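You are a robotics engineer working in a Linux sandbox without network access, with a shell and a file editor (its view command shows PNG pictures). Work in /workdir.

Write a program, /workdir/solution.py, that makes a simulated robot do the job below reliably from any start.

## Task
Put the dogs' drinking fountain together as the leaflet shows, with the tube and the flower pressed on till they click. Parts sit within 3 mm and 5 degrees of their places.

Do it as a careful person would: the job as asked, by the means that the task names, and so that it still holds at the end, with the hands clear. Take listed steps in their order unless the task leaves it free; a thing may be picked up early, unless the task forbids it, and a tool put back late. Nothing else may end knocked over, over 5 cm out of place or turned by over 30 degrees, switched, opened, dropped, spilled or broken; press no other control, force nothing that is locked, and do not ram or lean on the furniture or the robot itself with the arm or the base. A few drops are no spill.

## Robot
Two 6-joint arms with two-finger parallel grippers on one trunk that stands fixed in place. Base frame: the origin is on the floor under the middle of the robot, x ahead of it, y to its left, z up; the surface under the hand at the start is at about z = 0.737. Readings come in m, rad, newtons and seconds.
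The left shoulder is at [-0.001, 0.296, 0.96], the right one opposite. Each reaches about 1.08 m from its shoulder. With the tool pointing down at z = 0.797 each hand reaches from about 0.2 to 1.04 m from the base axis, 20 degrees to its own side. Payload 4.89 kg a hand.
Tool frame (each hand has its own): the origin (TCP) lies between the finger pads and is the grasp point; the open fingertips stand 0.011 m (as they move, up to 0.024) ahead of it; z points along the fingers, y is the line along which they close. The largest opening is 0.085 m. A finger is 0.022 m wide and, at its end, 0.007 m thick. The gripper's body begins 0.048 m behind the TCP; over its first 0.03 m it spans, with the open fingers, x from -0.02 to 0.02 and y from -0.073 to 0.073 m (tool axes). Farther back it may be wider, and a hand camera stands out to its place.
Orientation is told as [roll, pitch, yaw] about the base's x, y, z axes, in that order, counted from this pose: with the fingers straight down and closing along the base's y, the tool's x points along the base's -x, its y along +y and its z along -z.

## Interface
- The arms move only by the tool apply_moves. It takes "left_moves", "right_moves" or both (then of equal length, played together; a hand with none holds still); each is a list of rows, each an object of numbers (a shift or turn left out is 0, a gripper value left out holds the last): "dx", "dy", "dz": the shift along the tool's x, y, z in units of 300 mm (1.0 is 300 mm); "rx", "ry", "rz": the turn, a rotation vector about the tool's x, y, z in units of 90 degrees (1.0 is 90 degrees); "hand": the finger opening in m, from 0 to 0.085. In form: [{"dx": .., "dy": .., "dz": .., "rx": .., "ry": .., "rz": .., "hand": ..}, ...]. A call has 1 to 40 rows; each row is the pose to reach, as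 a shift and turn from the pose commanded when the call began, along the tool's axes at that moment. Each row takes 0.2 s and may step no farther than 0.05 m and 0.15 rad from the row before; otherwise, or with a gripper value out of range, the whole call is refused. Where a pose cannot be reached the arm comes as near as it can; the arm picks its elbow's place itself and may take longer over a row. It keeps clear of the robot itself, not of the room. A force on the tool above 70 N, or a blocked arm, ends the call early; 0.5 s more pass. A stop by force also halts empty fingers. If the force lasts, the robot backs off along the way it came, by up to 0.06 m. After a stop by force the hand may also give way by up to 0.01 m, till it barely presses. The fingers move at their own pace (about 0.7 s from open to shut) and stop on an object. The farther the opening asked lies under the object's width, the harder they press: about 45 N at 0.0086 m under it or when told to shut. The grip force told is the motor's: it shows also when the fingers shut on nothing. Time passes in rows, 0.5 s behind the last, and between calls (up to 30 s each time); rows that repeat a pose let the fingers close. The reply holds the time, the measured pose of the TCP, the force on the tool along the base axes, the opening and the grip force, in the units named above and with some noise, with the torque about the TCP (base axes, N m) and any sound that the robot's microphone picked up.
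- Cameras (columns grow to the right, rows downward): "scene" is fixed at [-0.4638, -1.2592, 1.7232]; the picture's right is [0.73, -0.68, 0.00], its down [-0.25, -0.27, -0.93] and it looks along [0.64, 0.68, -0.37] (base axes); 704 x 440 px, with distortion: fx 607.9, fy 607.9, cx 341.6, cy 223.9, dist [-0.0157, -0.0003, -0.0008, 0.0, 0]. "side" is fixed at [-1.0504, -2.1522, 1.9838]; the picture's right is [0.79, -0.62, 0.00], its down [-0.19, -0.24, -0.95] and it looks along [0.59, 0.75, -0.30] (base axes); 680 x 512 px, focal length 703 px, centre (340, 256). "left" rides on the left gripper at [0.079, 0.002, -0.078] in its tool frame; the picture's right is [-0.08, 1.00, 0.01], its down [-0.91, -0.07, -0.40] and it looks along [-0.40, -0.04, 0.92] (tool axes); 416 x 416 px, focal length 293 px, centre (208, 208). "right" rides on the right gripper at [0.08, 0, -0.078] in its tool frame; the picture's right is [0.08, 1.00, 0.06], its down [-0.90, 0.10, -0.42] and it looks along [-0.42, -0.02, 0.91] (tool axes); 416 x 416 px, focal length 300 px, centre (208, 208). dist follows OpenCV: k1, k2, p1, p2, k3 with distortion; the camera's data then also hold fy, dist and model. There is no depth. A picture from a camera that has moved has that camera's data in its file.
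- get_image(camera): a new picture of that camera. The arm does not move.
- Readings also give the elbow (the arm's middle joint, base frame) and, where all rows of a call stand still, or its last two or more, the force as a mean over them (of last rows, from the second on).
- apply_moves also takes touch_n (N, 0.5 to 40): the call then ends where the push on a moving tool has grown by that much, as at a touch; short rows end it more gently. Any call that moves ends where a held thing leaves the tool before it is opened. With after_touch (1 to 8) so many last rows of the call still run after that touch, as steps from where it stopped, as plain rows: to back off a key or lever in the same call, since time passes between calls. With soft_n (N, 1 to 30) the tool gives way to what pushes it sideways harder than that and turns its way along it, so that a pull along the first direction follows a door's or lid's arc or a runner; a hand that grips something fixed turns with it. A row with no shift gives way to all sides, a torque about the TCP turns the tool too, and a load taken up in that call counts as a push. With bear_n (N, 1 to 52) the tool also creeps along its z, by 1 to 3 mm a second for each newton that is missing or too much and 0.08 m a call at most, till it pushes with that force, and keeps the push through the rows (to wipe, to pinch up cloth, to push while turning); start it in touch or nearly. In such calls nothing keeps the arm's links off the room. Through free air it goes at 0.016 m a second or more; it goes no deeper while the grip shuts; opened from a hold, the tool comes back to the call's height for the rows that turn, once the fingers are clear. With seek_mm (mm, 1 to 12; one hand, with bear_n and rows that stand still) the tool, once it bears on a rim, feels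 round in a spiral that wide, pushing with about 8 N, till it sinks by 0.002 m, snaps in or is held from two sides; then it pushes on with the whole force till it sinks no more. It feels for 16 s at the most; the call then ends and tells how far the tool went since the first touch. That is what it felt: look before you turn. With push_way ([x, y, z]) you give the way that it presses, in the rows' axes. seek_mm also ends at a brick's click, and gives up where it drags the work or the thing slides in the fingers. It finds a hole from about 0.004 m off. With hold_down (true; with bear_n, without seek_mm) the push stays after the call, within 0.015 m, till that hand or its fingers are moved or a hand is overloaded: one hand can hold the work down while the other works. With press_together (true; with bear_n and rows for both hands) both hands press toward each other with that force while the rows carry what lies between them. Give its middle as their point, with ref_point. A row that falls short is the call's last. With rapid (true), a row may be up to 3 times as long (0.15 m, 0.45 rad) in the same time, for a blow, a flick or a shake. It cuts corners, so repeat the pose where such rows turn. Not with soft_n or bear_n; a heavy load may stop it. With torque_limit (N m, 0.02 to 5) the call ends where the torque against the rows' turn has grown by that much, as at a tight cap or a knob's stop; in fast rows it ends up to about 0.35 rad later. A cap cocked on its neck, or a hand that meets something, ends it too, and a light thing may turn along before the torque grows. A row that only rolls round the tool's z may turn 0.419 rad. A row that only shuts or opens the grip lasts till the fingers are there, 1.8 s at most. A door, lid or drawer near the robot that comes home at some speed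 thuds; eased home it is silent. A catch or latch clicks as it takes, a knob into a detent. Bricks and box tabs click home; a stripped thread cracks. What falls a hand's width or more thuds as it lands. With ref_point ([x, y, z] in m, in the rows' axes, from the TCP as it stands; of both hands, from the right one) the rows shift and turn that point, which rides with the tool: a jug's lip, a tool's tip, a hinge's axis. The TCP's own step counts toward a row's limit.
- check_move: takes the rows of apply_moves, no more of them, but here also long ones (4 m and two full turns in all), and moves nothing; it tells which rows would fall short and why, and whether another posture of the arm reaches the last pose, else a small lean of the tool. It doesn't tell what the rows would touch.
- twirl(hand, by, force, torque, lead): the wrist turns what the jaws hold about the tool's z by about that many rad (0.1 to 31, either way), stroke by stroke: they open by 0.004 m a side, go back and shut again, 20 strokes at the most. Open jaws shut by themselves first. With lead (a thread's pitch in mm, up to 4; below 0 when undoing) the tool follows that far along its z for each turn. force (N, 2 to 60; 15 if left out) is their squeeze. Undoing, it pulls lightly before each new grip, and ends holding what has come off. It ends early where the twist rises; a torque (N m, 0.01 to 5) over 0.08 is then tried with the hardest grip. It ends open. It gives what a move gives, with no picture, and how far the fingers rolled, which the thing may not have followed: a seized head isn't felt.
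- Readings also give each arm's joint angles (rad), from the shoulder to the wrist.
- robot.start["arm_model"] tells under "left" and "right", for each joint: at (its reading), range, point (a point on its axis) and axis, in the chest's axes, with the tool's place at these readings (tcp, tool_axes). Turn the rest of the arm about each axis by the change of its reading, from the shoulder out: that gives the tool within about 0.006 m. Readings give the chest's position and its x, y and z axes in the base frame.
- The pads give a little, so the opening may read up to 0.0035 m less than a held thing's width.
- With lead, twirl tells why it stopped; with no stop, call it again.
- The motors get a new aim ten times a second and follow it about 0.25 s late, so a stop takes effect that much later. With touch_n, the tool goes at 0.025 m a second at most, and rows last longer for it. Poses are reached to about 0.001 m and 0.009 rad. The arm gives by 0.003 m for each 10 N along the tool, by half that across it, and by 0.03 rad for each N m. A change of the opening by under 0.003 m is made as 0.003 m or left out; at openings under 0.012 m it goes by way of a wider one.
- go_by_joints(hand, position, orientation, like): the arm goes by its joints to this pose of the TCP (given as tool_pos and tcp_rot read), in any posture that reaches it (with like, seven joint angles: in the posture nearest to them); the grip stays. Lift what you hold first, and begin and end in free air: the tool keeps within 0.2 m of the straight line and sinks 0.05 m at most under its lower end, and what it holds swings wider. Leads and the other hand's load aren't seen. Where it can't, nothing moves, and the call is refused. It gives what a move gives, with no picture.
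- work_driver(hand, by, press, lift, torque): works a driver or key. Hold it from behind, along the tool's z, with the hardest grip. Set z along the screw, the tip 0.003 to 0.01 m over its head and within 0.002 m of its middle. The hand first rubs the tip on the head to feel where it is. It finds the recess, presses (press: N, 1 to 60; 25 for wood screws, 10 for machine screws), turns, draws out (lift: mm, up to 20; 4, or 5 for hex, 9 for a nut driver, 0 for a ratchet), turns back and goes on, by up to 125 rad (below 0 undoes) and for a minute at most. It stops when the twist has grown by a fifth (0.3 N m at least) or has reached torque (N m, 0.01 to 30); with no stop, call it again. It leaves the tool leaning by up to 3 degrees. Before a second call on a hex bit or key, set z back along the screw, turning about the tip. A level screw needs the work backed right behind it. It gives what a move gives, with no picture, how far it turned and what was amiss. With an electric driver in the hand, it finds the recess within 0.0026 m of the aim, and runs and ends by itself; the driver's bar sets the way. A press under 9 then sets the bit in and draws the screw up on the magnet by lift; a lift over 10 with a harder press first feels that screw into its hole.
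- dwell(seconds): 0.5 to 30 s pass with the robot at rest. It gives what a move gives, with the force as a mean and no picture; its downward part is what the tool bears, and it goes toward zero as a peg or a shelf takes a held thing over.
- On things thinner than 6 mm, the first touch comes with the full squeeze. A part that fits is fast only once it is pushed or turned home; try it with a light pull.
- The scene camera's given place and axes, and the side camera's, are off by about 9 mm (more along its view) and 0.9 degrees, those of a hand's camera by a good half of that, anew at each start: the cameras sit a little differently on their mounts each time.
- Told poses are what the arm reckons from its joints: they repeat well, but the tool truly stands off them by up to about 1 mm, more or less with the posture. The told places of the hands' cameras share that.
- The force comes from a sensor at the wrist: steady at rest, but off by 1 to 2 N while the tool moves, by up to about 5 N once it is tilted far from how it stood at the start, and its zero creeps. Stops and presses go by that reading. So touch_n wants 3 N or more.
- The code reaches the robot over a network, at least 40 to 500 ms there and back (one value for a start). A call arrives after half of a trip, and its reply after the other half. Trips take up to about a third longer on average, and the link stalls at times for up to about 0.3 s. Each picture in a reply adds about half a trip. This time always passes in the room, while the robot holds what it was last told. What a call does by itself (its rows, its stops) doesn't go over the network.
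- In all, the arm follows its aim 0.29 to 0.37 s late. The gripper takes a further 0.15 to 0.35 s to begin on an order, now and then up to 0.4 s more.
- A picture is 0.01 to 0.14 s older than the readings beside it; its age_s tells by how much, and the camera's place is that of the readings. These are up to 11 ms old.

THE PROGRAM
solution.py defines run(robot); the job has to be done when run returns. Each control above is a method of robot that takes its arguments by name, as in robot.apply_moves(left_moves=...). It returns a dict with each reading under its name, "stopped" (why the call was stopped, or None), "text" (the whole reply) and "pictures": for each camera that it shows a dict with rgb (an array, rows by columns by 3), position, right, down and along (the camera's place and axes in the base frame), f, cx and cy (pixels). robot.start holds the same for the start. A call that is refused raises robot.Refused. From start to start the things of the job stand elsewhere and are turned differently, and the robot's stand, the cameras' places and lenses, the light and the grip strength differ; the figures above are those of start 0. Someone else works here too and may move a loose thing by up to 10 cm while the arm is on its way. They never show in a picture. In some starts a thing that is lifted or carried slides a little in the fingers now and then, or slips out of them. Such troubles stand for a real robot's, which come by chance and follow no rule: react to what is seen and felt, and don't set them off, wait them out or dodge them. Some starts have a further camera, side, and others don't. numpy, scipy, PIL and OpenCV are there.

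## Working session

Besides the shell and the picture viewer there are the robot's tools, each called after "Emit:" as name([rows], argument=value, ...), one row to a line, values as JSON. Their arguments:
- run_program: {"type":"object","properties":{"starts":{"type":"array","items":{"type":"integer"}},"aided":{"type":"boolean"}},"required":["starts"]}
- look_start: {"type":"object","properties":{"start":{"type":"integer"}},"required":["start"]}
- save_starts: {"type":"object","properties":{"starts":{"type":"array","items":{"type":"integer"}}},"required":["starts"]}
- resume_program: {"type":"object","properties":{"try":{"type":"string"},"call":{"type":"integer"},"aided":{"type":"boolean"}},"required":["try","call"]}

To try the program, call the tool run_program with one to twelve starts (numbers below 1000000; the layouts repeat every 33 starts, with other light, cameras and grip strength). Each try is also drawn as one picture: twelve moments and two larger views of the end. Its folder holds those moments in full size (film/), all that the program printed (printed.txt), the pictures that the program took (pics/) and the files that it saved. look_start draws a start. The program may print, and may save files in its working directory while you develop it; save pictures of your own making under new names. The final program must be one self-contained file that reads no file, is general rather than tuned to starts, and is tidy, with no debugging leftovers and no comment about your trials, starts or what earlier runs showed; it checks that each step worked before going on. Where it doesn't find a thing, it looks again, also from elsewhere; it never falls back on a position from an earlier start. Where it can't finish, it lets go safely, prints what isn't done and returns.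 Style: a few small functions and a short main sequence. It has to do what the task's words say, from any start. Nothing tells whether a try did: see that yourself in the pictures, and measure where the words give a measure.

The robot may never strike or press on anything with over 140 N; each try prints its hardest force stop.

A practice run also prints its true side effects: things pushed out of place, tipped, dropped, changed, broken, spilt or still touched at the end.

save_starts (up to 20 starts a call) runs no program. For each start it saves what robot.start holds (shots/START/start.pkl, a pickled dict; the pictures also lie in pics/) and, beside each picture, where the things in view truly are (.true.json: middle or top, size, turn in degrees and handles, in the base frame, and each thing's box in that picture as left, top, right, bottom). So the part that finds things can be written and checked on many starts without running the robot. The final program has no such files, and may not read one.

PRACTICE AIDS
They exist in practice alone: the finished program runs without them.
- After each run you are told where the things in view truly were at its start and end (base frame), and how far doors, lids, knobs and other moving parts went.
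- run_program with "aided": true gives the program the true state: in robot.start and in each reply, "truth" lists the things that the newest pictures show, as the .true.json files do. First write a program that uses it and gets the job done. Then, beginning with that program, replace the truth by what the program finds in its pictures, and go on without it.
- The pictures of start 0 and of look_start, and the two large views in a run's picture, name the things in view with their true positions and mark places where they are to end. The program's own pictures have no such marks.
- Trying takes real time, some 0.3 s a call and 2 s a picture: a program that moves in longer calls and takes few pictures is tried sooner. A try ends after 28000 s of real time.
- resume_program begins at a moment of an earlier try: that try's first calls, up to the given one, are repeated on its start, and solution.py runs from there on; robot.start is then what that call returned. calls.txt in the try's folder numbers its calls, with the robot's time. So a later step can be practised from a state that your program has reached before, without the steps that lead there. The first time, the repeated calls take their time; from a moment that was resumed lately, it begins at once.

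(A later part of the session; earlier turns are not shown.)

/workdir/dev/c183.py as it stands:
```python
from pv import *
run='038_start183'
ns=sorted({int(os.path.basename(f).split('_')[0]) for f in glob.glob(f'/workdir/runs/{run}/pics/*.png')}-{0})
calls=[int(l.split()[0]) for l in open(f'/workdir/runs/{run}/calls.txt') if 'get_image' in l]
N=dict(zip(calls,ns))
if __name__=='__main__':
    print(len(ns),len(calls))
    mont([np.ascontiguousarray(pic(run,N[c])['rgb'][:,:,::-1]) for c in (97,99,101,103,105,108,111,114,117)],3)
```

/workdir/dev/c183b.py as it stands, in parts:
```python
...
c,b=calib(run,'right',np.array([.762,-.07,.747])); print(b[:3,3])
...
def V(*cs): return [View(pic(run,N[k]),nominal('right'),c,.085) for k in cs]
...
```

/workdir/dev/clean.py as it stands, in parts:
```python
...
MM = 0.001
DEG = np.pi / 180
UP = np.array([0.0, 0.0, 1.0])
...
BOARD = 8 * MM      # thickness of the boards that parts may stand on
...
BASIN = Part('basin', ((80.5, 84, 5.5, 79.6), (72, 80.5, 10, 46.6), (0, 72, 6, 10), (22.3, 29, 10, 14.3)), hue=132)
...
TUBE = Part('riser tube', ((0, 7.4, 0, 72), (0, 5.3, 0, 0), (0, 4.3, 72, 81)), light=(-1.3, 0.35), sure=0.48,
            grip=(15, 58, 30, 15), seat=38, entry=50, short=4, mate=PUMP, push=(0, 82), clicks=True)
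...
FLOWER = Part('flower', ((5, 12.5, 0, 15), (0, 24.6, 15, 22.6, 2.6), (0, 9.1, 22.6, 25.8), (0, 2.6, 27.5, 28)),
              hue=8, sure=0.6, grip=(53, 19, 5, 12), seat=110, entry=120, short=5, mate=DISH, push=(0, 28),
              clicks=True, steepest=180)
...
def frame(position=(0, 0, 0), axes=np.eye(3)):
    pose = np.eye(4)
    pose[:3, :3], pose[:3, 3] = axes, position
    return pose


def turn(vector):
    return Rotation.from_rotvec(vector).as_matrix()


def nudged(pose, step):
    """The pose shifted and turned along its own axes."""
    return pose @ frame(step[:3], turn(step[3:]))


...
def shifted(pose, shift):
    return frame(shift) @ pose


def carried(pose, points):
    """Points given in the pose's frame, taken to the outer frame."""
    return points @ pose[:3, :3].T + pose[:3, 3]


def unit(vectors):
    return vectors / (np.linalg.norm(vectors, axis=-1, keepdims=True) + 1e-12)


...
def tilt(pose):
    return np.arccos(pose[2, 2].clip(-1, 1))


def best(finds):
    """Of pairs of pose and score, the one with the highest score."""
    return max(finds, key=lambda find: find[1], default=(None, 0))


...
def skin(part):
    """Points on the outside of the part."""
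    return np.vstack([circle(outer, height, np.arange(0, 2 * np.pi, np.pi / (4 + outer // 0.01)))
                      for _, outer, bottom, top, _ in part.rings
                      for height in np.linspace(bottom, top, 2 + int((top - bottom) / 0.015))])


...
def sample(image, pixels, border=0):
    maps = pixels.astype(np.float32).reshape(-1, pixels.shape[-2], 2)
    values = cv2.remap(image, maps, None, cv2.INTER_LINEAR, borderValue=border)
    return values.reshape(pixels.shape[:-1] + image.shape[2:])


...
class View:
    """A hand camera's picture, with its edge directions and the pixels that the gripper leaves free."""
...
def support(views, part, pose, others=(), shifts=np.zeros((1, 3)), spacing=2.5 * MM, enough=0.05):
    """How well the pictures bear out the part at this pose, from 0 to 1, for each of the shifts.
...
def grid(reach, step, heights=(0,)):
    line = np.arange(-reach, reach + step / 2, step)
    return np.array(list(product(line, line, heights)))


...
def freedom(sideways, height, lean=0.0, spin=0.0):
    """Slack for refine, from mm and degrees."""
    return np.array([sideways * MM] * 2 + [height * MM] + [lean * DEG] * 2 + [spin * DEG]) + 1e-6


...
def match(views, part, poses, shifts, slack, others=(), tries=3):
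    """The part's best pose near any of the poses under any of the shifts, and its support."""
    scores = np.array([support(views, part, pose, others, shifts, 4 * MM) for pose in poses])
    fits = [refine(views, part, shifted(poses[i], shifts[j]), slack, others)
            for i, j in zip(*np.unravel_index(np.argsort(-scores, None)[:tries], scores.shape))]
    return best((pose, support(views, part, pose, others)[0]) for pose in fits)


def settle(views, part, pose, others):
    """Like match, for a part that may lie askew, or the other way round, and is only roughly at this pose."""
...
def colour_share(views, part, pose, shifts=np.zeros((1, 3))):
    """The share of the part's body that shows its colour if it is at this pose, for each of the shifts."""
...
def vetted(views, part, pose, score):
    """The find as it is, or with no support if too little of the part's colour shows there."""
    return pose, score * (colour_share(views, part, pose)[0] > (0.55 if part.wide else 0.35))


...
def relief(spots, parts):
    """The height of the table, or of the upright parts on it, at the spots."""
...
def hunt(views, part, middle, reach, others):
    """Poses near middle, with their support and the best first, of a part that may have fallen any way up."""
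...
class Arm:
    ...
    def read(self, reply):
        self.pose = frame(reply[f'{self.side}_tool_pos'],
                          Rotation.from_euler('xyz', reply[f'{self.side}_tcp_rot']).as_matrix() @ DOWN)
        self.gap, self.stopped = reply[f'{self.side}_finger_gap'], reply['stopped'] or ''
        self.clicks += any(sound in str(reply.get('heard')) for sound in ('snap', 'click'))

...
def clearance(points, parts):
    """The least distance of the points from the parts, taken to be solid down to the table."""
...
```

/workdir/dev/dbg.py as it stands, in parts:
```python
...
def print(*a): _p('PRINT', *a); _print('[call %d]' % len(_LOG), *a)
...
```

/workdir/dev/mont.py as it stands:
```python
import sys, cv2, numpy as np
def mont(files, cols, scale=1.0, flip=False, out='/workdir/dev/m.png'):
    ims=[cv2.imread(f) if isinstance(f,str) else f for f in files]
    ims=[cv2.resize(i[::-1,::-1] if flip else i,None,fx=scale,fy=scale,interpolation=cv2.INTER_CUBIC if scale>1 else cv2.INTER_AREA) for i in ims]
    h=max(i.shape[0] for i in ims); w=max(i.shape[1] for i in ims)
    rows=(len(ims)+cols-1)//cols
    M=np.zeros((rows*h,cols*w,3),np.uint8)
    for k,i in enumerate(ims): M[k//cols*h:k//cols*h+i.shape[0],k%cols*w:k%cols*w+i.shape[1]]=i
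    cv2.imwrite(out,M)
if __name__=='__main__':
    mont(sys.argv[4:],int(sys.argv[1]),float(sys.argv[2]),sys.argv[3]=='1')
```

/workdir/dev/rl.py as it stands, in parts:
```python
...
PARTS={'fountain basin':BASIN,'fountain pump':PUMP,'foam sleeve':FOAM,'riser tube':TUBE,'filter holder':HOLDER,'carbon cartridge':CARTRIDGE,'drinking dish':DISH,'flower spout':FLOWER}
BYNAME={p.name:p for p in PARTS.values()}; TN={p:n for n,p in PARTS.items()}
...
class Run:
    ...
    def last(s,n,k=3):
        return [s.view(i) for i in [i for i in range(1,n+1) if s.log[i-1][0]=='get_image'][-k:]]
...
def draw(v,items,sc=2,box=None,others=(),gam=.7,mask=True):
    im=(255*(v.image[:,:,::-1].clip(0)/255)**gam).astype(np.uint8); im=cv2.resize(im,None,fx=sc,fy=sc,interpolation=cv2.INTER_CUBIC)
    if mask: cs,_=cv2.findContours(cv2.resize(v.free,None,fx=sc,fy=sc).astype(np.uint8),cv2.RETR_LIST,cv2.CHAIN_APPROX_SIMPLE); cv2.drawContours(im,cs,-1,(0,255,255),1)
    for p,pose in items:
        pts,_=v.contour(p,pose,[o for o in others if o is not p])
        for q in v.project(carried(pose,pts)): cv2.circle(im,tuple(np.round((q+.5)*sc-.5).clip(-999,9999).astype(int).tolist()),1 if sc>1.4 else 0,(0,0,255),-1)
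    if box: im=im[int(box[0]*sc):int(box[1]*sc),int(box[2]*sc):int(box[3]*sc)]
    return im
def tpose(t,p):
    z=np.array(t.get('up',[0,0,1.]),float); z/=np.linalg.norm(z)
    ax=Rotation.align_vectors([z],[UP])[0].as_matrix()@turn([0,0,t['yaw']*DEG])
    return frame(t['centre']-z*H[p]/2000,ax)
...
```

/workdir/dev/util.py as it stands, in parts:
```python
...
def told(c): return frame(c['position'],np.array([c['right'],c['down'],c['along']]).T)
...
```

```bash
cd /workdir/dev; cat > tset.py <<'EOF'
"""collects close views of fallen tubes"""
from rl import *
import os
cases=[]
def aimpoint(vs):
    A=sum(np.eye(3)-np.outer(v.told[:3,2],v.told[:3,2]) for v in vs); b=sum((np.eye(3)-np.outer(v.told[:3,2],v.told[:3,2]))@v.told[:3,3] for v in vs)
    return np.linalg.solve(A,b)
def raw(v): 
    d=dict(v.__dict__); d.pop('likeness'); d.pop('truth',None); return d
for name in '020_start21 020_start38 020_start49 021_start21 021_start35 021_start38 022_start46 023_start55 023_start58 023_start60 023_start63 025_start116 025_start117 025_start118 025_start119 025_start122 025_start123'.split():
    if not os.path.exists(f'/workdir/runs/{name}/log.pkl'): print(name,'no log'); continue
    r=Run(name); ns=[int(re.match(r'\s+@(\d+)',l)[1]) for l in r.txt if 'hunt relocate riser' in l]
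    nt=nf=0
    for n in ns:
        T={}
        for _,_,x in [(0,0,r.start)]+r.log[:n]:
            if x.get('pictures'): T.update({PARTS[t['name']]:t for t in x.get('truth') or [] if t['name'] in PARTS})
        vs=r.last(n); g=aimpoint(vs); tr=T[TUBE]; true=np.linalg.norm(g[:2]-tr['centre'][:2])<.03
        far=np.linalg.norm(g[:2]-tr['centre'][:2])>.08
        if true and nt<3 or far and nf<3:
            nt+=true; nf+=far
            cases.append(dict(name=f'{name}@{n}',views=[raw(v) for v in vs],g=g,true=true,centre=np.array(tr['centre']),tilt=tr['tilt'],others={p.name:tpose(t,p) for p,t in T.items() if p is not TUBE}))
            print(cases[-1]['name'],true,g,tr['centre'],tr['tilt'])
import c183b as c
for ks in ((99,101,103),(123,126,129),(242,245,248),(357,360,363),(540,543,546)):
    vs=c.V(*ks); g=aimpoint(vs); print(ks,g)
    if ks[0]>99: cases.append(dict(name=f'183@{ks[0]}',views=[raw(v) for v in vs],g=g,true=True,centre=np.array([.751,-.2794,.773]),tilt=81,others={p.name:p.pose for p in c.others}))
pickle.dump(cases,open('tset.pkl','wb')); print(len(cases))
EOF
time python tset.py
```

```text
020_start21@106 True [ 0.81 -0.46  0.79] [0.815, -0.463, 0.801] 0
020_start38@135 False [ 0.71 -0.4   0.78] [0.902, -0.603, 0.75] 87
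020_start38@144 True [ 0.9  -0.59  0.75] [0.902, -0.603, 0.75] 87
020_start38@169 True [ 0.9  -0.6   0.75] [0.903, -0.602, 0.75] 87
020_start38@194 True [ 0.9  -0.6   0.75] [0.904, -0.604, 0.75] 87
020_start49@138 True [ 0.82 -0.35  0.77] [0.832, -0.367, 0.75] 90
020_start49@165 True [ 0.69 -0.12  0.74] [0.689, -0.121, 0.739] 90
021_start21@108 True [ 0.82 -0.48  0.79] [0.82, -0.477, 0.801] 0
021_start35@113 False [ 0.72 -0.26  0.74] [0.777, -0.176, 0.749] 90
021_start35@122 False [ 0.88 -0.36  0.77] [0.777, -0.176, 0.749] 90
021_start35@137 False [ 0.97 -0.3   0.76] [0.777, -0.176, 0.749] 90
021_start35@275 True [ 0.78 -0.18  0.77] [0.777, -0.176, 0.749] 90
021_start35@494 True [ 0.78 -0.18  0.77] [0.777, -0.176, 0.749] 90
021_start35@730 True [ 0.78 -0.18  0.77] [0.777, -0.176, 0.749] 90
021_start38@194 False [ 0.71 -0.39  0.78] [0.898, -0.595, 0.748] 89
021_start38@203 True [ 0.9  -0.57  0.76] [0.898, -0.595, 0.748] 89
021_start38@236 True [ 0.56 -0.22  0.74] [0.563, -0.218, 0.74] 90
022_start46@115 True [ 0.89 -0.33  0.79] [0.887, -0.325, 0.793] 0
023_start55@112 False [ 0.77 -0.28  0.79] [0.875, -0.087, 0.759] 90
023_start55@121 True [ 0.87 -0.09  0.76] [0.875, -0.087, 0.759] 90
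023_start55@139 False [ 0.72 -0.26  0.79] [0.875, -0.087, 0.759] 90
023_start55@148 True [ 0.87 -0.09  0.76] [0.875, -0.087, 0.759] 90
023_start55@166 False [ 0.71 -0.26  0.79] [0.875, -0.087, 0.759] 90
023_start55@175 True [ 0.87 -0.09  0.76] [0.875, -0.087, 0.759] 90
023_start58@254 True [ 0.9  -0.23  0.76] [0.896, -0.224, 0.762] 90
023_start60@111 True [ 0.87 -0.39  0.76] [0.866, -0.393, 0.762] 90
023_start63@111 False [ 0.75 -0.29  0.78] [0.787, -0.065, 0.757] 90
023_start63@120 False [ 0.95 -0.23  0.76] [0.787, -0.065, 0.757] 90
023_start63@129 True [ 0.78 -0.07  0.79] [0.787, -0.065, 0.757] 90
023_start63@147 False [ 0.75 -0.29  0.78] [0.787, -0.065, 0.757] 90
023_start63@238 True [ 0.79 -0.05  0.77] [0.787, -0.065, 0.757] 90
023_start63@383 True [ 0.77 -0.07  0.79] [0.787, -0.065, 0.757] 90
025_start116@115 True [ 0.92 -0.22  0.79] [0.92, -0.218, 0.8] 0
025_start117@175 True [ 0.81 -0.4   0.78] [0.813, -0.403, 0.779] 0
025_start118@114 True [0.84 0.   0.78] [0.843, 0.004, 0.801] 0
025_start119@146 True [ 0.88 -0.17  0.79] [0.877, -0.168, 0.799] 0
025_start122@171 True [ 0.85 -0.34  0.78] [0.849, -0.339, 0.786] 0
025_start123@141 True [ 0.89 -0.39  0.77] [0.889, -0.39, 0.769] 90
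[ 0.76 -0.07  0.75]
(99, 101, 103) [ 0.78 -0.22  0.75]
(123, 126, 129) [ 0.77 -0.27  0.78]
(242, 245, 248) [ 0.75 -0.28  0.77]
(357, 360, 363) [ 0.76 -0.27  0.78]
(540, 543, 546) [ 0.75 -0.27  0.77]
42
real	0m12.215s
user	0m10.129s
sys	0m2.239s
```

```bash
cd /workdir/dev; cat > ttest.py <<'EOF'
import sys,time,pickle,importlib
import clean
from rl import *
from multiprocessing import Pool
cv2.setNumThreads(1)
cases=pickle.load(open('tset.pkl','rb'))
def load(c):
    vs=[]
    for d in c['views']:
        v=View.__new__(View); v.__dict__.update(d); v.likeness=cache(v.likeness); vs.append(v)
    others=[]
    for n,p in c['others'].items(): BYNAME[n].pose=p; others.append(BYNAME[n])
    return vs,others,np.r_[c['g'][:2],BASIN.pose[2,3]]
def one(c):
    vs,others,under=load(c); t=time.time()
    F=clean.hunt(vs,TUBE,under,.03,others); p,s=best(F)
    if p is None: return f"{c['name']:18s} none"
    e=lambda p:np.linalg.norm(carried(p,.041*UP)-c['centre'])*1000
    wrong=max([s for p,s in F if e(p)>4],default=0); right=max([s for p,s in F if e(p)<=4],default=0)
    return f"{c['name']:18s} {'T' if c['true'] else 'f'} tilt {c['tilt']:3.0f} | best {s:.2f} err {e(p):5.1f} tilt {tilt(p)/DEG:4.0f} right {right:.2f} wrong {wrong:.2f} n_right {sum(e(p)<=4 for p,s in F)} {time.time()-t:.0f}s {'MISS' if c['true'] and e(p)>4 else ''}"
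if __name__=='__main__':
    if len(sys.argv)>1: exec(open(sys.argv[1]).read(),clean.__dict__)
    with Pool(2) as P:
        for l in P.imap(one,cases): print(l,flush=True)
EOF
cat > var1.py <<'EOF'
def landings(part, spots, step, others):
    ground = relief(spots, others).reshape(round(len(spots) ** 0.5), -1).T.copy()
    on_two_petals = turn((part is FLOWER) * 30 * DEG * UP)
    for slope in np.arange(0, part.steepest + DEG, 5 * DEG):
        for heading in np.linspace(0, 2 * np.pi, int(1.01 + 71 * np.sin(slope)), endpoint=False):
            axes = turn(heading * UP) @ turn((0, slope, 0)) @ on_two_petals
            pose = frame(-axes[:, 2] * part.height / 2, axes)
            points = carried(pose, skin(part))
            heights = (sample(ground, (spots[:, None] - spots[0] + points)[..., :2] / step) - points[:, 2]).max(1)
            for level in spots[0, 2] + np.array([0, BOARD]):
                yield pose, np.c_[spots[:, :2], np.maximum(heights, level - points[:, 2].min())]
EOF
export OMP_NUM_THREADS=1; time python ttest.py > t0.txt; cat t0.txt
```

```text
020_start21@106    T tilt   0 | best 0.60 err   1.3 tilt    0 right 0.60 wrong 0.31 n_right 1 8s 
020_start38@135    f tilt  87 | best 0.31 err 285.5 tilt   76 right 0.00 wrong 0.31 n_right 0 8s 
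020_start38@144    T tilt  87 | best 0.67 err   1.1 tilt   87 right 0.67 wrong 0.44 n_right 3 8s 
020_start38@169    T tilt  87 | best 0.67 err   1.2 tilt   87 right 0.67 wrong 0.40 n_right 2 8s 
020_start38@194    T tilt  87 | best 0.69 err   1.2 tilt   87 right 0.69 wrong 0.39 n_right 2 9s 
020_start49@138    T tilt  90 | best 0.55 err   0.4 tilt   89 right 0.55 wrong 0.37 n_right 2 9s 
020_start49@165    T tilt  90 | best 0.61 err   0.4 tilt   90 right 0.61 wrong 0.35 n_right 5 9s 
021_start21@108    T tilt   0 | best 0.59 err   1.5 tilt    0 right 0.59 wrong 0.31 n_right 1 9s 
021_start35@113    f tilt  90 | best 0.33 err  98.8 tilt   78 right 0.00 wrong 0.33 n_right 0 8s 
021_start35@122    f tilt  90 | best 0.28 err 203.6 tilt   60 right 0.00 wrong 0.28 n_right 0 8s 
021_start35@137    f tilt  90 | best 0.25 err 232.6 tilt   60 right 0.00 wrong 0.25 n_right 0 8s 
021_start35@275    T tilt  90 | best 0.36 err   2.0 tilt   90 right 0.36 wrong 0.26 n_right 1 6s 
021_start35@494    T tilt  90 | best 0.31 err  42.8 tilt  136 right 0.00 wrong 0.31 n_right 0 6s MISS
021_start35@730    T tilt  90 | best 0.28 err   4.6 tilt  104 right 0.00 wrong 0.28 n_right 0 6s MISS
021_start38@194    f tilt  89 | best 0.30 err 282.6 tilt  121 right 0.00 wrong 0.30 n_right 0 8s 
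021_start38@203    T tilt  89 | best 0.68 err   1.0 tilt   90 right 0.68 wrong 0.39 n_right 2 8s 
021_start38@236    T tilt  90 | best 0.58 err   1.1 tilt   90 right 0.58 wrong 0.38 n_right 5 8s 
022_start46@115    T tilt   0 | best 0.60 err   2.1 tilt    0 right 0.60 wrong 0.32 n_right 1 6s 
023_start55@112    f tilt  90 | best 0.24 err 222.7 tilt  135 right 0.00 wrong 0.24 n_right 0 7s 
023_start55@121    T tilt  90 | best 0.50 err   1.7 tilt   90 right 0.50 wrong 0.37 n_right 2 6s 
023_start55@139    f tilt  90 | best 0.25 err 260.3 tilt  106 right 0.00 wrong 0.25 n_right 0 7s 
023_start55@148    T tilt  90 | best 0.49 err   1.4 tilt   90 right 0.49 wrong 0.32 n_right 4 6s 
023_start55@166    f tilt  90 | best 0.28 err 236.4 tilt   44 right 0.00 wrong 0.28 n_right 0 7s 
023_start55@175    T tilt  90 | best 0.49 err   1.5 tilt   90 right 0.49 wrong 0.39 n_right 2 6s 
023_start58@254    T tilt  90 | best 0.62 err   1.1 tilt   90 right 0.62 wrong 0.40 n_right 2 8s 
023_start60@111    T tilt  90 | best 0.57 err   2.1 tilt   90 right 0.57 wrong 0.33 n_right 2 8s 
023_start63@111    f tilt  90 | best 0.27 err 234.6 tilt  136 right 0.00 wrong 0.27 n_right 0 7s 
023_start63@120    f tilt  90 | best 0.26 err 250.1 tilt   90 right 0.00 wrong 0.26 n_right 0 8s 
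023_start63@129    T tilt  90 | best 0.53 err   0.6 tilt   90 right 0.53 wrong 0.35 n_right 1 6s 
023_start63@147    f tilt  90 | best 0.27 err 228.1 tilt  123 right 0.00 wrong 0.27 n_right 0 7s 
023_start63@238    T tilt  90 | best 0.58 err   0.6 tilt   92 right 0.58 wrong 0.36 n_right 3 6s 
023_start63@383    T tilt  90 | best 0.57 err   0.4 tilt   92 right 0.57 wrong 0.32 n_right 2 6s 
025_start116@115   T tilt   0 | best 0.53 err   1.1 tilt    0 right 0.53 wrong 0.34 n_right 1 8s 
025_start117@175   T tilt   0 | best 0.59 err   1.0 tilt    1 right 0.59 wrong 0.34 n_right 1 8s 
025_start118@114   T tilt   0 | best 0.62 err   1.2 tilt    0 right 0.62 wrong 0.29 n_right 1 8s 
025_start119@146   T tilt   0 | best 0.59 err   1.4 tilt    0 right 0.59 wrong 0.35 n_right 1 8s 
025_start122@171   T tilt   0 | best 0.51 err   0.9 tilt    1 right 0.51 wrong 0.32 n_right 1 8s 
025_start123@141   T tilt  90 | best 0.61 err   0.9 tilt   90 right 0.61 wrong 0.37 n_right 2 8s 
183@123            T tilt  81 | best 0.46 err  24.1 tilt   90 right 0.00 wrong 0.46 n_right 0 8s MISS
183@242            T tilt  81 | best 0.43 err  15.7 tilt   90 right 0.32 wrong 0.43 n_right 2 8s MISS
183@357            T tilt  81 | best 0.51 err  15.6 tilt   89 right 0.27 wrong 0.51 n_right 1 8s MISS
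183@540            T tilt  81 | best 0.44 err  16.3 tilt   91 right 0.00 wrong 0.44 n_right 0 8s MISS
real	2m40.899s
user	5m16.641s
sys	0m0.773s
```

```bash
cd /workdir/dev; export OMP_NUM_THREADS=1; time python ttest.py var1.py > t1.txt; cat t1.txt
```

```text
020_start21@106    T tilt   0 | best 0.60 err   1.3 tilt    0 right 0.60 wrong 0.31 n_right 2 29s 
020_start38@135    f tilt  87 | best 0.30 err 282.9 tilt  104 right 0.00 wrong 0.30 n_right 0 28s 
020_start38@144    T tilt  87 | best 0.67 err   1.1 tilt   87 right 0.67 wrong 0.51 n_right 2 27s 
020_start38@169    T tilt  87 | best 0.68 err   1.2 tilt   87 right 0.68 wrong 0.52 n_right 2 27s 
020_start38@194    T tilt  87 | best 0.69 err   1.2 tilt   87 right 0.69 wrong 0.45 n_right 2 25s 
020_start49@138    T tilt  90 | best 0.55 err   0.4 tilt   89 right 0.55 wrong 0.47 n_right 2 24s 
020_start49@165    T tilt  90 | best 0.62 err   0.4 tilt   91 right 0.62 wrong 0.36 n_right 7 26s 
021_start21@108    T tilt   0 | best 0.59 err   1.5 tilt    0 right 0.59 wrong 0.29 n_right 1 25s 
021_start35@113    f tilt  90 | best 0.37 err 101.2 tilt   84 right 0.00 wrong 0.37 n_right 0 26s 
021_start35@122    f tilt  90 | best 0.34 err 213.9 tilt  140 right 0.00 wrong 0.34 n_right 0 27s 
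021_start35@137    f tilt  90 | best 0.27 err 216.4 tilt   30 right 0.00 wrong 0.27 n_right 0 27s 
021_start35@275    T tilt  90 | best 0.30 err   7.7 tilt   80 right 0.00 wrong 0.30 n_right 0 17s MISS
021_start35@494    T tilt  90 | best 0.31 err   5.3 tilt   90 right 0.00 wrong 0.31 n_right 0 16s MISS
021_start35@730    T tilt  90 | best 0.55 err   0.6 tilt   91 right 0.55 wrong 0.28 n_right 1 16s 
021_start38@194    f tilt  89 | best 0.40 err 283.7 tilt   95 right 0.00 wrong 0.40 n_right 0 26s 
021_start38@203    T tilt  89 | best 0.67 err   0.7 tilt   89 right 0.67 wrong 0.46 n_right 3 27s 
021_start38@236    T tilt  90 | best 0.58 err   1.1 tilt   90 right 0.58 wrong 0.40 n_right 5 27s 
022_start46@115    T tilt   0 | best 0.60 err   2.1 tilt    0 right 0.60 wrong 0.32 n_right 1 16s 
023_start55@112    f tilt  90 | best 0.25 err 198.5 tilt   60 right 0.00 wrong 0.25 n_right 0 24s 
023_start55@121    T tilt  90 | best 0.49 err   1.6 tilt   90 right 0.49 wrong 0.30 n_right 3 17s 
023_start55@139    f tilt  90 | best 0.30 err 238.7 tilt   48 right 0.00 wrong 0.30 n_right 0 20s 
023_start55@148    T tilt  90 | best 0.51 err   1.3 tilt   90 right 0.51 wrong 0.36 n_right 4 17s 
023_start55@166    f tilt  90 | best 0.28 err 237.9 tilt   44 right 0.00 wrong 0.28 n_right 0 20s 
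023_start55@175    T tilt  90 | best 0.49 err   1.4 tilt   90 right 0.49 wrong 0.40 n_right 1 15s 
023_start58@254    T tilt  90 | best 0.62 err   1.1 tilt   90 right 0.62 wrong 0.45 n_right 4 26s 
023_start60@111    T tilt  90 | best 0.57 err   2.1 tilt   90 right 0.57 wrong 0.39 n_right 2 26s 
023_start63@111    f tilt  90 | best 0.27 err 235.1 tilt  129 right 0.00 wrong 0.27 n_right 0 22s 
023_start63@120    f tilt  90 | best 0.28 err 250.4 tilt   89 right 0.00 wrong 0.28 n_right 0 26s 
023_start63@129    T tilt  90 | best 0.53 err   0.5 tilt   89 right 0.53 wrong 0.34 n_right 2 15s 
023_start63@147    f tilt  90 | best 0.27 err 228.1 tilt  123 right 0.00 wrong 0.27 n_right 0 22s 
023_start63@238    T tilt  90 | best 0.58 err   0.6 tilt   92 right 0.58 wrong 0.36 n_right 2 16s 
023_start63@383    T tilt  90 | best 0.58 err   0.4 tilt   91 right 0.58 wrong 0.38 n_right 2 15s 
025_start116@115   T tilt   0 | best 0.53 err   1.1 tilt    0 right 0.53 wrong 0.43 n_right 3 25s 
025_start117@175   T tilt   0 | best 0.59 err   1.0 tilt    1 right 0.59 wrong 0.33 n_right 1 23s 
025_start118@114   T tilt   0 | best 0.62 err   1.2 tilt    0 right 0.62 wrong 0.33 n_right 2 25s 
025_start119@146   T tilt   0 | best 0.59 err   1.4 tilt    0 right 0.59 wrong 0.38 n_right 2 25s 
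025_start122@171   T tilt   0 | best 0.51 err   0.9 tilt    1 right 0.51 wrong 0.32 n_right 1 25s 
025_start123@141   T tilt  90 | best 0.61 err   0.9 tilt   90 right 0.61 wrong 0.31 n_right 2 26s 
183@123            T tilt  81 | best 0.46 err  24.1 tilt   90 right 0.33 wrong 0.46 n_right 1 25s MISS
183@242            T tilt  81 | best 0.44 err  15.9 tilt   87 right 0.00 wrong 0.44 n_right 0 25s MISS
183@357            T tilt  81 | best 0.49 err  14.3 tilt   95 right 0.30 wrong 0.49 n_right 2 26s MISS
183@540            T tilt  81 | best 0.44 err  16.3 tilt   91 right 0.00 wrong 0.44 n_right 0 25s MISS
real	8m10.337s
user	16m1.705s
sys	0m0.787s
```

```bash
cd /workdir/dev; cat > t2.py <<'EOF'
from ttest import *
ims=[]
for c in cases[-4:]:
    vs,others,under=load(c); F=hunt(vs,TUBE,under,.03,others)
    for p,s in F[:6]:
        pts=carried(p,skin(TUBE)); ax=carried(p,np.outer(np.linspace(0,.081,28),UP))
        sunk=(relief(np.c_[pts[:,:2],np.full(len(pts),under[2])],others)-pts[:,2])
        print(c['name'],round(s,2),p[:3,3]*1000,carried(p,.081*UP)*1000,'sunk',(np.sort(sunk)[::-1][[0,3,8]]*1000))
    p=F[0][0]; ims+=[draw(v,[(TUBE,p)],sc=2,box=(108,308,108,308),others=others,mask=False,gam=1) for v in vs]
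mont(ims,3)
EOF
python t2.py
```

```text
183@123 0.46 [ 734.96 -262.75  765.71] [ 811.72 -288.61  766.24] sunk [21.02 16.78 13.68]
183@123 0.45 [ 735.3  -262.47  764.84] [ 811.28 -290.16  769.35] sunk [17.91 14.11 10.58]
183@123 0.39 [ 723.62 -282.21  760.23] [ 802.04 -282.37  780.52] sunk [11.86  7.64  2.78]
183@123 0.38 [ 732.61 -261.51  760.14] [ 806.92 -287.33  779.44] sunk [16.51 14.45 12.93]
183@123 0.35 [ 730.94 -293.43  767.74] [ 811.92 -293.15  769.36] sunk [19.01 16.64 13.59]
183@123 0.34 [ 726.52 -261.91  765.71] [ 797.16 -301.44  762.75] sunk [23.25 17.17  2.2 ]
183@242 0.43 [ 725.2  -262.55  763.84] [ 801.19 -290.6   764.27] sunk [26.14 21.78 18.69]
183@242 0.37 [ 790.16 -295.04  760.39] [ 713.18 -270.    763.16] sunk [27.8  22.56  4.99]
183@242 0.37 [ 723.22 -273.66  759.54] [ 800.13 -289.05  779.79] sunk [12.58  8.37  3.18]
183@242 0.35 [ 726.61 -284.61  762.77] [ 807.4  -289.74  765.66] sunk [22.86 17.63 12.4 ]
183@242 0.33 [ 712.14 -275.51  764.63] [ 791.58 -291.28  763.79] sunk [23.47 16.13  2.97]
183@242 0.32 [ 732.31 -257.68  777.17] [ 807.81 -287.02  776.76] sunk [11.39  6.16  0.92]
183@357 0.51 [ 724.26 -264.36  762.81] [ 801.48 -288.71  764.83] sunk [25.75 22.65 18.35]
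183@357 0.48 [ 721.91 -270.56  773.19] [ 800.64 -287.01  763.58] sunk [25.66 21.32 14.04]
183@357 0.43 [ 726.71 -260.65  767.85] [ 802.97 -287.93  769.14] sunk [21.36 18.26 13.96]
183@357 0.42 [ 731.81 -259.74  772.59] [ 807.45 -288.66  770.81] sunk [17.18 11.95  2.17]
183@357 0.41 [ 720.69 -277.19  767.34] [ 799.94 -293.35  762.99] sunk [24.72 22.53 16.46]
183@357 0.4 [ 724.44 -271.38  761.94] [ 801.98 -286.79  779.56] sunk [12.59  9.56  5.35]
183@540 0.44 [ 725.5  -262.72  764.07] [ 801.53 -290.63  763.04] sunk [27.21 22.96 19.8 ]
183@540 0.38 [ 732.5  -257.5   766.69] [ 803.45 -296.57  766.83] sunk [23.54 19.18 16.13]
183@540 0.36 [ 732.07 -257.93  776.26] [ 808.17 -285.67  776.75] sunk [11.49  6.26  0.6 ]
183@540 0.34 [ 734.87 -255.67  782.84] [ 801.76 -296.75  762.87] sunk [25.04 23.03 17.15]
183@540 0.34 [ 736.67 -261.3   778.39] [ 810.95 -289.09  761.94] sunk [21.03 19.17 -1.68]
183@540 0.33 [ 724.48 -283.47  764.  ] [ 805.45 -282.23  765.55] sunk [24.98 21.88 17.58]
```

View /workdir/dev/m.png

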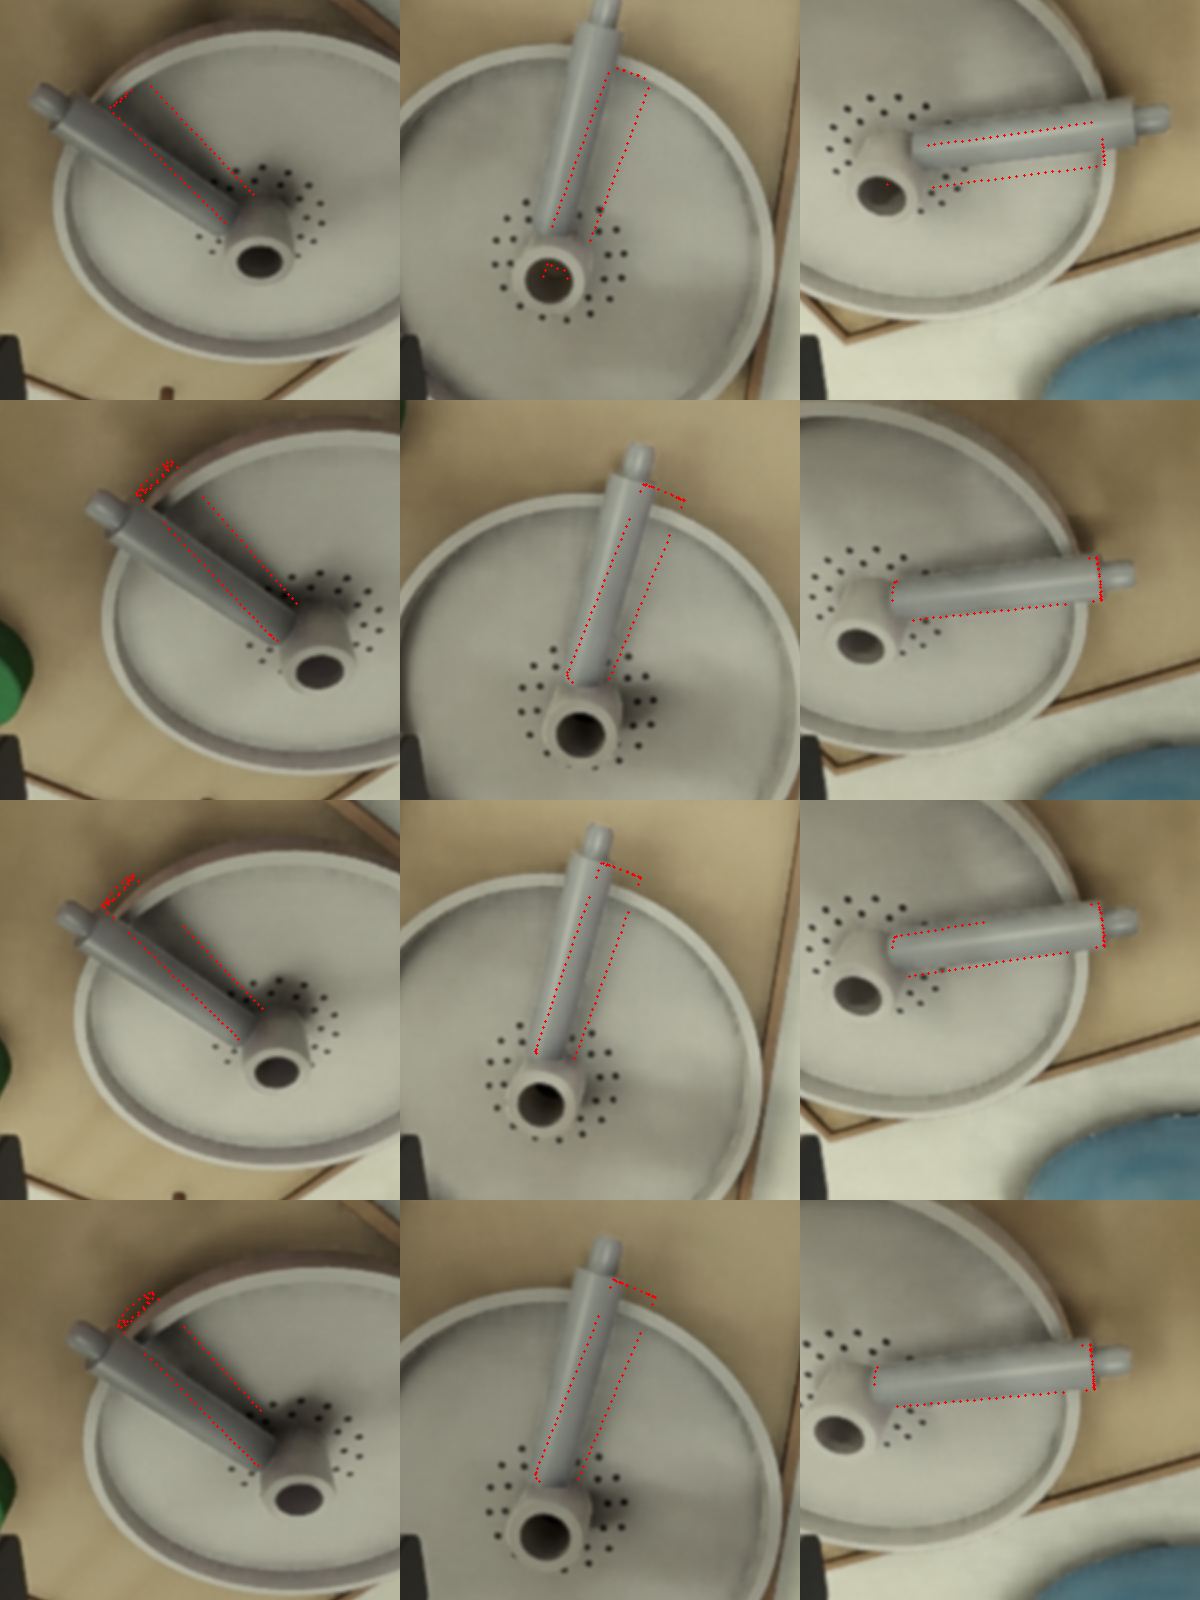

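```bash
cd /workdir/dev; cat > var2.py <<'EOF'
def landings(part, spots, step, others):
    ground = relief(spots, others).reshape(round(len(spots) ** 0.5), -1).T.copy()
    on_two_petals = turn((part is FLOWER) * 30 * DEG * UP)
    for slope in np.arange(0, part.steepest + DEG, (10 if part.wide or part is TUBE else 15) * DEG):
        for heading in np.linspace(0, 2 * np.pi, int(1.01 + 35 * np.sin(slope)), endpoint=False):
            axes = turn(heading * UP) @ turn((0, slope, 0)) @ on_two_petals
            pose = frame(-axes[:, 2] * part.height / 2, axes)
            points = carried(pose, skin(part))
            points[:, :2] -= 2 * step * unit(points[:, :2])
            heights = (sample(ground, (spots[:, None] - spots[0] + points)[..., :2] / step) - points[:, 2]).max(1)
            for level in spots[0, 2] + np.array([0, BOARD]):
                yield pose, np.c_[spots[:, :2], np.maximum(heights, level - points[:, 2].min())]
EOF
export OMP_NUM_THREADS=1; time python ttest.py var2.py > t2.txt; cat t2.txt
```

```text
020_start21@106    T tilt   0 | best 0.60 err   1.3 tilt    0 right 0.60 wrong 0.31 n_right 2 10s 
020_start38@135    f tilt  87 | best 0.29 err 275.6 tilt   79 right 0.00 wrong 0.29 n_right 0 9s 
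020_start38@144    T tilt  87 | best 0.59 err   2.2 tilt   85 right 0.59 wrong 0.51 n_right 1 10s 
020_start38@169    T tilt  87 | best 0.67 err   1.2 tilt   87 right 0.67 wrong 0.40 n_right 2 10s 
020_start38@194    T tilt  87 | best 0.69 err   1.2 tilt   87 right 0.69 wrong 0.39 n_right 2 10s 
020_start49@138    T tilt  90 | best 0.55 err   0.6 tilt   89 right 0.55 wrong 0.38 n_right 2 10s 
020_start49@165    T tilt  90 | best 0.62 err   0.5 tilt   91 right 0.62 wrong 0.36 n_right 4 10s 
021_start21@108    T tilt   0 | best 0.59 err   1.5 tilt    0 right 0.59 wrong 0.39 n_right 2 10s 
021_start35@113    f tilt  90 | best 0.35 err 104.0 tilt   80 right 0.00 wrong 0.35 n_right 0 10s 
021_start35@122    f tilt  90 | best 0.30 err 222.1 tilt   51 right 0.00 wrong 0.30 n_right 0 10s 
021_start35@137    f tilt  90 | best 0.25 err 249.3 tilt   60 right 0.00 wrong 0.25 n_right 0 10s 
021_start35@275    T tilt  90 | best 0.31 err  11.6 tilt  100 right 0.00 wrong 0.31 n_right 0 7s MISS
021_start35@494    T tilt  90 | best 0.30 err  41.2 tilt  133 right 0.00 wrong 0.30 n_right 0 8s MISS
021_start35@730    T tilt  90 | best 0.28 err  36.2 tilt  139 right 0.00 wrong 0.28 n_right 0 8s MISS
021_start38@194    f tilt  89 | best 0.30 err 282.6 tilt  121 right 0.00 wrong 0.30 n_right 0 10s 
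021_start38@203    T tilt  89 | best 0.68 err   1.0 tilt   90 right 0.68 wrong 0.53 n_right 3 10s 
021_start38@236    T tilt  90 | best 0.58 err   1.1 tilt   90 right 0.58 wrong 0.38 n_right 5 11s 
022_start46@115    T tilt   0 | best 0.60 err   2.1 tilt    0 right 0.60 wrong 0.29 n_right 2 8s 
023_start55@112    f tilt  90 | best 0.24 err 240.5 tilt  139 right 0.00 wrong 0.24 n_right 0 9s 
023_start55@121    T tilt  90 | best 0.50 err   1.7 tilt   90 right 0.50 wrong 0.33 n_right 4 7s 
023_start55@139    f tilt  90 | best 0.32 err 234.2 tilt   49 right 0.00 wrong 0.32 n_right 0 8s 
023_start55@148    T tilt  90 | best 0.51 err   1.3 tilt   90 right 0.51 wrong 0.31 n_right 4 7s 
023_start55@166    f tilt  90 | best 0.24 err 249.4 tilt  112 right 0.00 wrong 0.24 n_right 0 8s 
023_start55@175    T tilt  90 | best 0.49 err   1.3 tilt   90 right 0.49 wrong 0.33 n_right 4 7s 
023_start58@254    T tilt  90 | best 0.62 err   1.1 tilt   90 right 0.62 wrong 0.45 n_right 2 10s 
023_start60@111    T tilt  90 | best 0.57 err   2.1 tilt   90 right 0.57 wrong 0.40 n_right 2 10s 
023_start63@111    f tilt  90 | best 0.27 err 236.3 tilt  131 right 0.00 wrong 0.27 n_right 0 9s 
023_start63@120    f tilt  90 | best 0.26 err 250.1 tilt   90 right 0.00 wrong 0.26 n_right 0 10s 
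023_start63@129    T tilt  90 | best 0.53 err   0.6 tilt   90 right 0.53 wrong 0.34 n_right 3 7s 
023_start63@147    f tilt  90 | best 0.26 err 216.8 tilt   49 right 0.00 wrong 0.26 n_right 0 9s 
023_start63@238    T tilt  90 | best 0.58 err   0.6 tilt   91 right 0.58 wrong 0.39 n_right 3 7s 
023_start63@383    T tilt  90 | best 0.58 err   0.7 tilt   90 right 0.58 wrong 0.37 n_right 2 7s 
025_start116@115   T tilt   0 | best 0.54 err   1.1 tilt    0 right 0.54 wrong 0.35 n_right 2 10s 
025_start117@175   T tilt   0 | best 0.59 err   1.0 tilt    1 right 0.59 wrong 0.33 n_right 1 9s 
025_start118@114   T tilt   0 | best 0.62 err   1.2 tilt    0 right 0.62 wrong 0.36 n_right 2 10s 
025_start119@146   T tilt   0 | best 0.59 err   1.4 tilt    0 right 0.59 wrong 0.29 n_right 2 10s 
025_start122@171   T tilt   0 | best 0.52 err   0.5 tilt    1 right 0.52 wrong 0.28 n_right 3 10s 
025_start123@141   T tilt  90 | best 0.61 err   0.9 tilt   90 right 0.61 wrong 0.49 n_right 1 10s 
183@123            T tilt  81 | best 0.41 err  13.2 tilt   81 right 0.00 wrong 0.41 n_right 0 10s MISS
183@242            T tilt  81 | best 0.39 err  12.4 tilt   92 right 0.38 wrong 0.39 n_right 2 10s MISS
183@357            T tilt  81 | best 0.48 err  11.7 tilt   97 right 0.34 wrong 0.48 n_right 2 10s MISS
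183@540            T tilt  81 | best 0.44 err  16.4 tilt   91 right 0.29 wrong 0.44 n_right 1 10s MISS
real	3m14.340s
user	6m20.512s
sys	0m0.892s
```

```bash
cd /workdir/dev; cat > var3.py <<'EOF'
def swung(part, pose, height, turns):
    pivot = frame(height * UP)
    return [pose @ nudged(pivot, (0, 0, 0, *vector)) @ np.linalg.inv(pivot) for vector in turns]

def align(views, part, pose, others):
    for lean, aside in ((20, 12), (6, 3)):
        pose, _ = match(views, part, swung(part, pose, part.height / 2, grid(lean * DEG, lean / 5 * DEG)),
                        grid(aside * MM, 1.5 * MM) @ pose[:3, :3].T, freedom(2, 2, 3))
        pose, score = match(views, part, swung(part, pose, part.height / 2, [(0, 0, 0), (np.pi, 0, 0)]),
                            np.outer(np.arange(-40, 41) * MM, pose[:3, 2]), freedom(2, 2, 3), others)
    return pose, score

def pierces(part, pose, others):
    axis = carried(pose, np.outer(np.linspace(0.003, part.height - 0.003, 40), UP))
    return clearance(axis, others) < -MM

def rated(views, part, pose, score, others):
    if not part.wide:
        slid = support(views, part, pose, others, np.outer((-12, -6, 6, 12), MM * pose[:3, 2])).mean()
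        score = min(score, 0.2 + 2 * (score - slid))
    if part is TUBE and pierces(part, pose, others): score *= 0.7
    return vetted(views, part, pose, score)

def hunt(views, part, middle, reach, others):
    step = 2 * MM + reach / 100
    spots = middle + grid(reach, step)
    scores, poses, finds = np.zeros(len(spots)), np.zeros((len(spots), 4, 4)), []
    for pose, shifts in landings(part, spots, step, others):
        likely = np.flatnonzero(colour_share(views, part, pose, shifts) > 0.4)
        if len(likely):
            new = support(views, part, shifted(pose, middle), (), shifts[likely] - middle, 7 * MM)
            better = likely[new > scores[likely]]
            scores[likely] = np.maximum(scores[likely], new)
            poses[better] = pose
            poses[better, :3, 3] += shifts[better]
    while len(finds) < 40 and scores.max() > 0.05:
        top = scores.argmax()
        finds.append(rated(views, part, *settle(views, part, poses[top], others), others))
        scores[np.linalg.norm(spots - spots[top], axis=1) < 2.3 * step] = 0
    finds.sort(key=lambda find: -find[1])
    if part is TUBE:
        finds += [rated(views, part, *align(views, part, pose, others), others) for pose, _ in finds[:8]]
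    return sorted(finds, key=lambda find: -find[1])
EOF
export OMP_NUM_THREADS=1; time python ttest.py var3.py > t3.txt; cat t3.txt
```

```text
020_start21@106    T tilt   0 | best 0.60 err   1.3 tilt    0 right 0.60 wrong 0.31 n_right 4 15s 
020_start38@135    f tilt  87 | best 0.31 err 285.5 tilt   76 right 0.00 wrong 0.31 n_right 0 16s 
020_start38@144    T tilt  87 | best 0.67 err   1.1 tilt   87 right 0.67 wrong 0.44 n_right 7 15s 
020_start38@169    T tilt  87 | best 0.68 err   1.2 tilt   87 right 0.68 wrong 0.52 n_right 5 15s 
020_start38@194    T tilt  87 | best 0.69 err   1.2 tilt   87 right 0.69 wrong 0.52 n_right 4 15s 
020_start49@138    T tilt  90 | best 0.55 err   0.4 tilt   89 right 0.55 wrong 0.37 n_right 6 15s 
020_start49@165    T tilt  90 | best 0.62 err   0.5 tilt   91 right 0.62 wrong 0.39 n_right 11 15s 
021_start21@108    T tilt   0 | best 0.59 err   1.5 tilt    0 right 0.59 wrong 0.31 n_right 3 14s 
021_start35@113    f tilt  90 | best 0.39 err 102.2 tilt   81 right 0.00 wrong 0.39 n_right 0 14s 
021_start35@122    f tilt  90 | best 0.32 err 216.2 tilt   53 right 0.00 wrong 0.32 n_right 0 15s 
021_start35@137    f tilt  90 | best 0.27 err 237.7 tilt   65 right 0.00 wrong 0.27 n_right 0 15s 
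021_start35@275    T tilt  90 | best 0.58 err   1.0 tilt   90 right 0.58 wrong 0.27 n_right 3 13s 
021_start35@494    T tilt  90 | best 0.59 err   1.1 tilt   90 right 0.59 wrong 0.29 n_right 2 13s 
021_start35@730    T tilt  90 | best 0.33 err   9.8 tilt  100 right 0.27 wrong 0.33 n_right 1 14s MISS
021_start38@194    f tilt  89 | best 0.30 err 282.6 tilt  121 right 0.00 wrong 0.30 n_right 0 14s 
021_start38@203    T tilt  89 | best 0.68 err   1.0 tilt   90 right 0.68 wrong 0.40 n_right 7 15s 
021_start38@236    T tilt  90 | best 0.58 err   1.1 tilt   90 right 0.58 wrong 0.38 n_right 13 15s 
022_start46@115    T tilt   0 | best 0.60 err   2.1 tilt    0 right 0.60 wrong 0.32 n_right 6 13s 
023_start55@112    f tilt  90 | best 0.24 err 222.7 tilt  135 right 0.00 wrong 0.24 n_right 0 14s 
023_start55@121    T tilt  90 | best 0.50 err   1.7 tilt   90 right 0.50 wrong 0.41 n_right 6 13s 
023_start55@139    f tilt  90 | best 0.25 err 260.3 tilt  106 right 0.00 wrong 0.25 n_right 0 13s 
023_start55@148    T tilt  90 | best 0.51 err   1.4 tilt   90 right 0.51 wrong 0.50 n_right 7 13s 
023_start55@166    f tilt  90 | best 0.28 err 236.4 tilt   44 right 0.00 wrong 0.28 n_right 0 14s 
023_start55@175    T tilt  90 | best 0.50 err   9.9 tilt   90 right 0.50 wrong 0.50 n_right 5 13s MISS
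023_start58@254    T tilt  90 | best 0.62 err   1.1 tilt   90 right 0.62 wrong 0.40 n_right 10 15s 
023_start60@111    T tilt  90 | best 0.58 err   2.1 tilt   90 right 0.58 wrong 0.33 n_right 8 15s 
023_start63@111    f tilt  90 | best 0.27 err 234.6 tilt  136 right 0.00 wrong 0.27 n_right 0 14s 
023_start63@120    f tilt  90 | best 0.32 err 254.1 tilt   90 right 0.00 wrong 0.32 n_right 0 15s 
023_start63@129    T tilt  90 | best 0.53 err   1.8 tilt   94 right 0.53 wrong 0.51 n_right 3 13s 
023_start63@147    f tilt  90 | best 0.31 err 214.9 tilt   49 right 0.00 wrong 0.31 n_right 0 14s 
023_start63@238    T tilt  90 | best 0.59 err   1.3 tilt   95 right 0.59 wrong 0.49 n_right 6 13s 
023_start63@383    T tilt  90 | best 0.58 err   0.5 tilt   90 right 0.58 wrong 0.53 n_right 4 13s 
025_start116@115   T tilt   0 | best 0.57 err   1.0 tilt    0 right 0.57 wrong 0.34 n_right 5 14s 
025_start117@175   T tilt   0 | best 0.59 err   0.9 tilt    1 right 0.59 wrong 0.34 n_right 6 14s 
025_start118@114   T tilt   0 | best 0.65 err   1.2 tilt    0 right 0.65 wrong 0.29 n_right 6 15s 
025_start119@146   T tilt   0 | best 0.63 err   1.4 tilt    0 right 0.63 wrong 0.41 n_right 5 15s 
025_start122@171   T tilt   0 | best 0.53 err   0.5 tilt    0 right 0.53 wrong 0.46 n_right 4 15s 
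025_start123@141   T tilt  90 | best 0.62 err   1.0 tilt   89 right 0.62 wrong 0.45 n_right 4 14s 
183@123            T tilt  81 | best 0.33 err  10.9 tilt   93 right 0.00 wrong 0.33 n_right 0 14s MISS
183@242            T tilt  81 | best 0.36 err  10.5 tilt   97 right 0.22 wrong 0.36 n_right 2 14s MISS
183@357            T tilt  81 | best 0.36 err  17.0 tilt   93 right 0.27 wrong 0.36 n_right 1 14s MISS
183@540            T tilt  81 | best 0.33 err  10.2 tilt   99 right 0.00 wrong 0.33 n_right 0 14s MISS
real	4m59.179s
user	9m50.786s
sys	0m0.817s
```

```bash
cd /workdir/dev; cat > t3.py <<'EOF'
from ttest import *
def crisp(v,s=2.0,k=1.0):
    dx, dy = (0.7 * cv2.Scharr(np.sqrt(v.image + 3), -1, i, 1 - i) for i in (1, 0))
    m=np.sqrt((dx*dx+dy*dy).sum(2)); r=np.maximum(0,m-cv2.GaussianBlur(m,(0,0),s))
    return v.edges*(r*r/(r*r+(k*v.noise)**2))[...,None]
def show(e):
    z=e[...,0]+1j*e[...,1]; hsv=np.dstack([(np.angle(z)/np.pi*90+90),np.full(z.shape,255),abs(z)*255]).astype(np.uint8)
    return cv2.resize(cv2.cvtColor(hsv,cv2.COLOR_HSV2BGR)[108:308,108:308],None,fx=2,fy=2)
if __name__=='__main__':
    vs,others,under=load(cases[-3])
    mont([show(v.edges) for v in vs]+[show(crisp(v)) for v in vs]+[show(crisp(v,1.5,.5)) for v in vs],3)
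EOF
python t3.py
```

```text
(no output)
```

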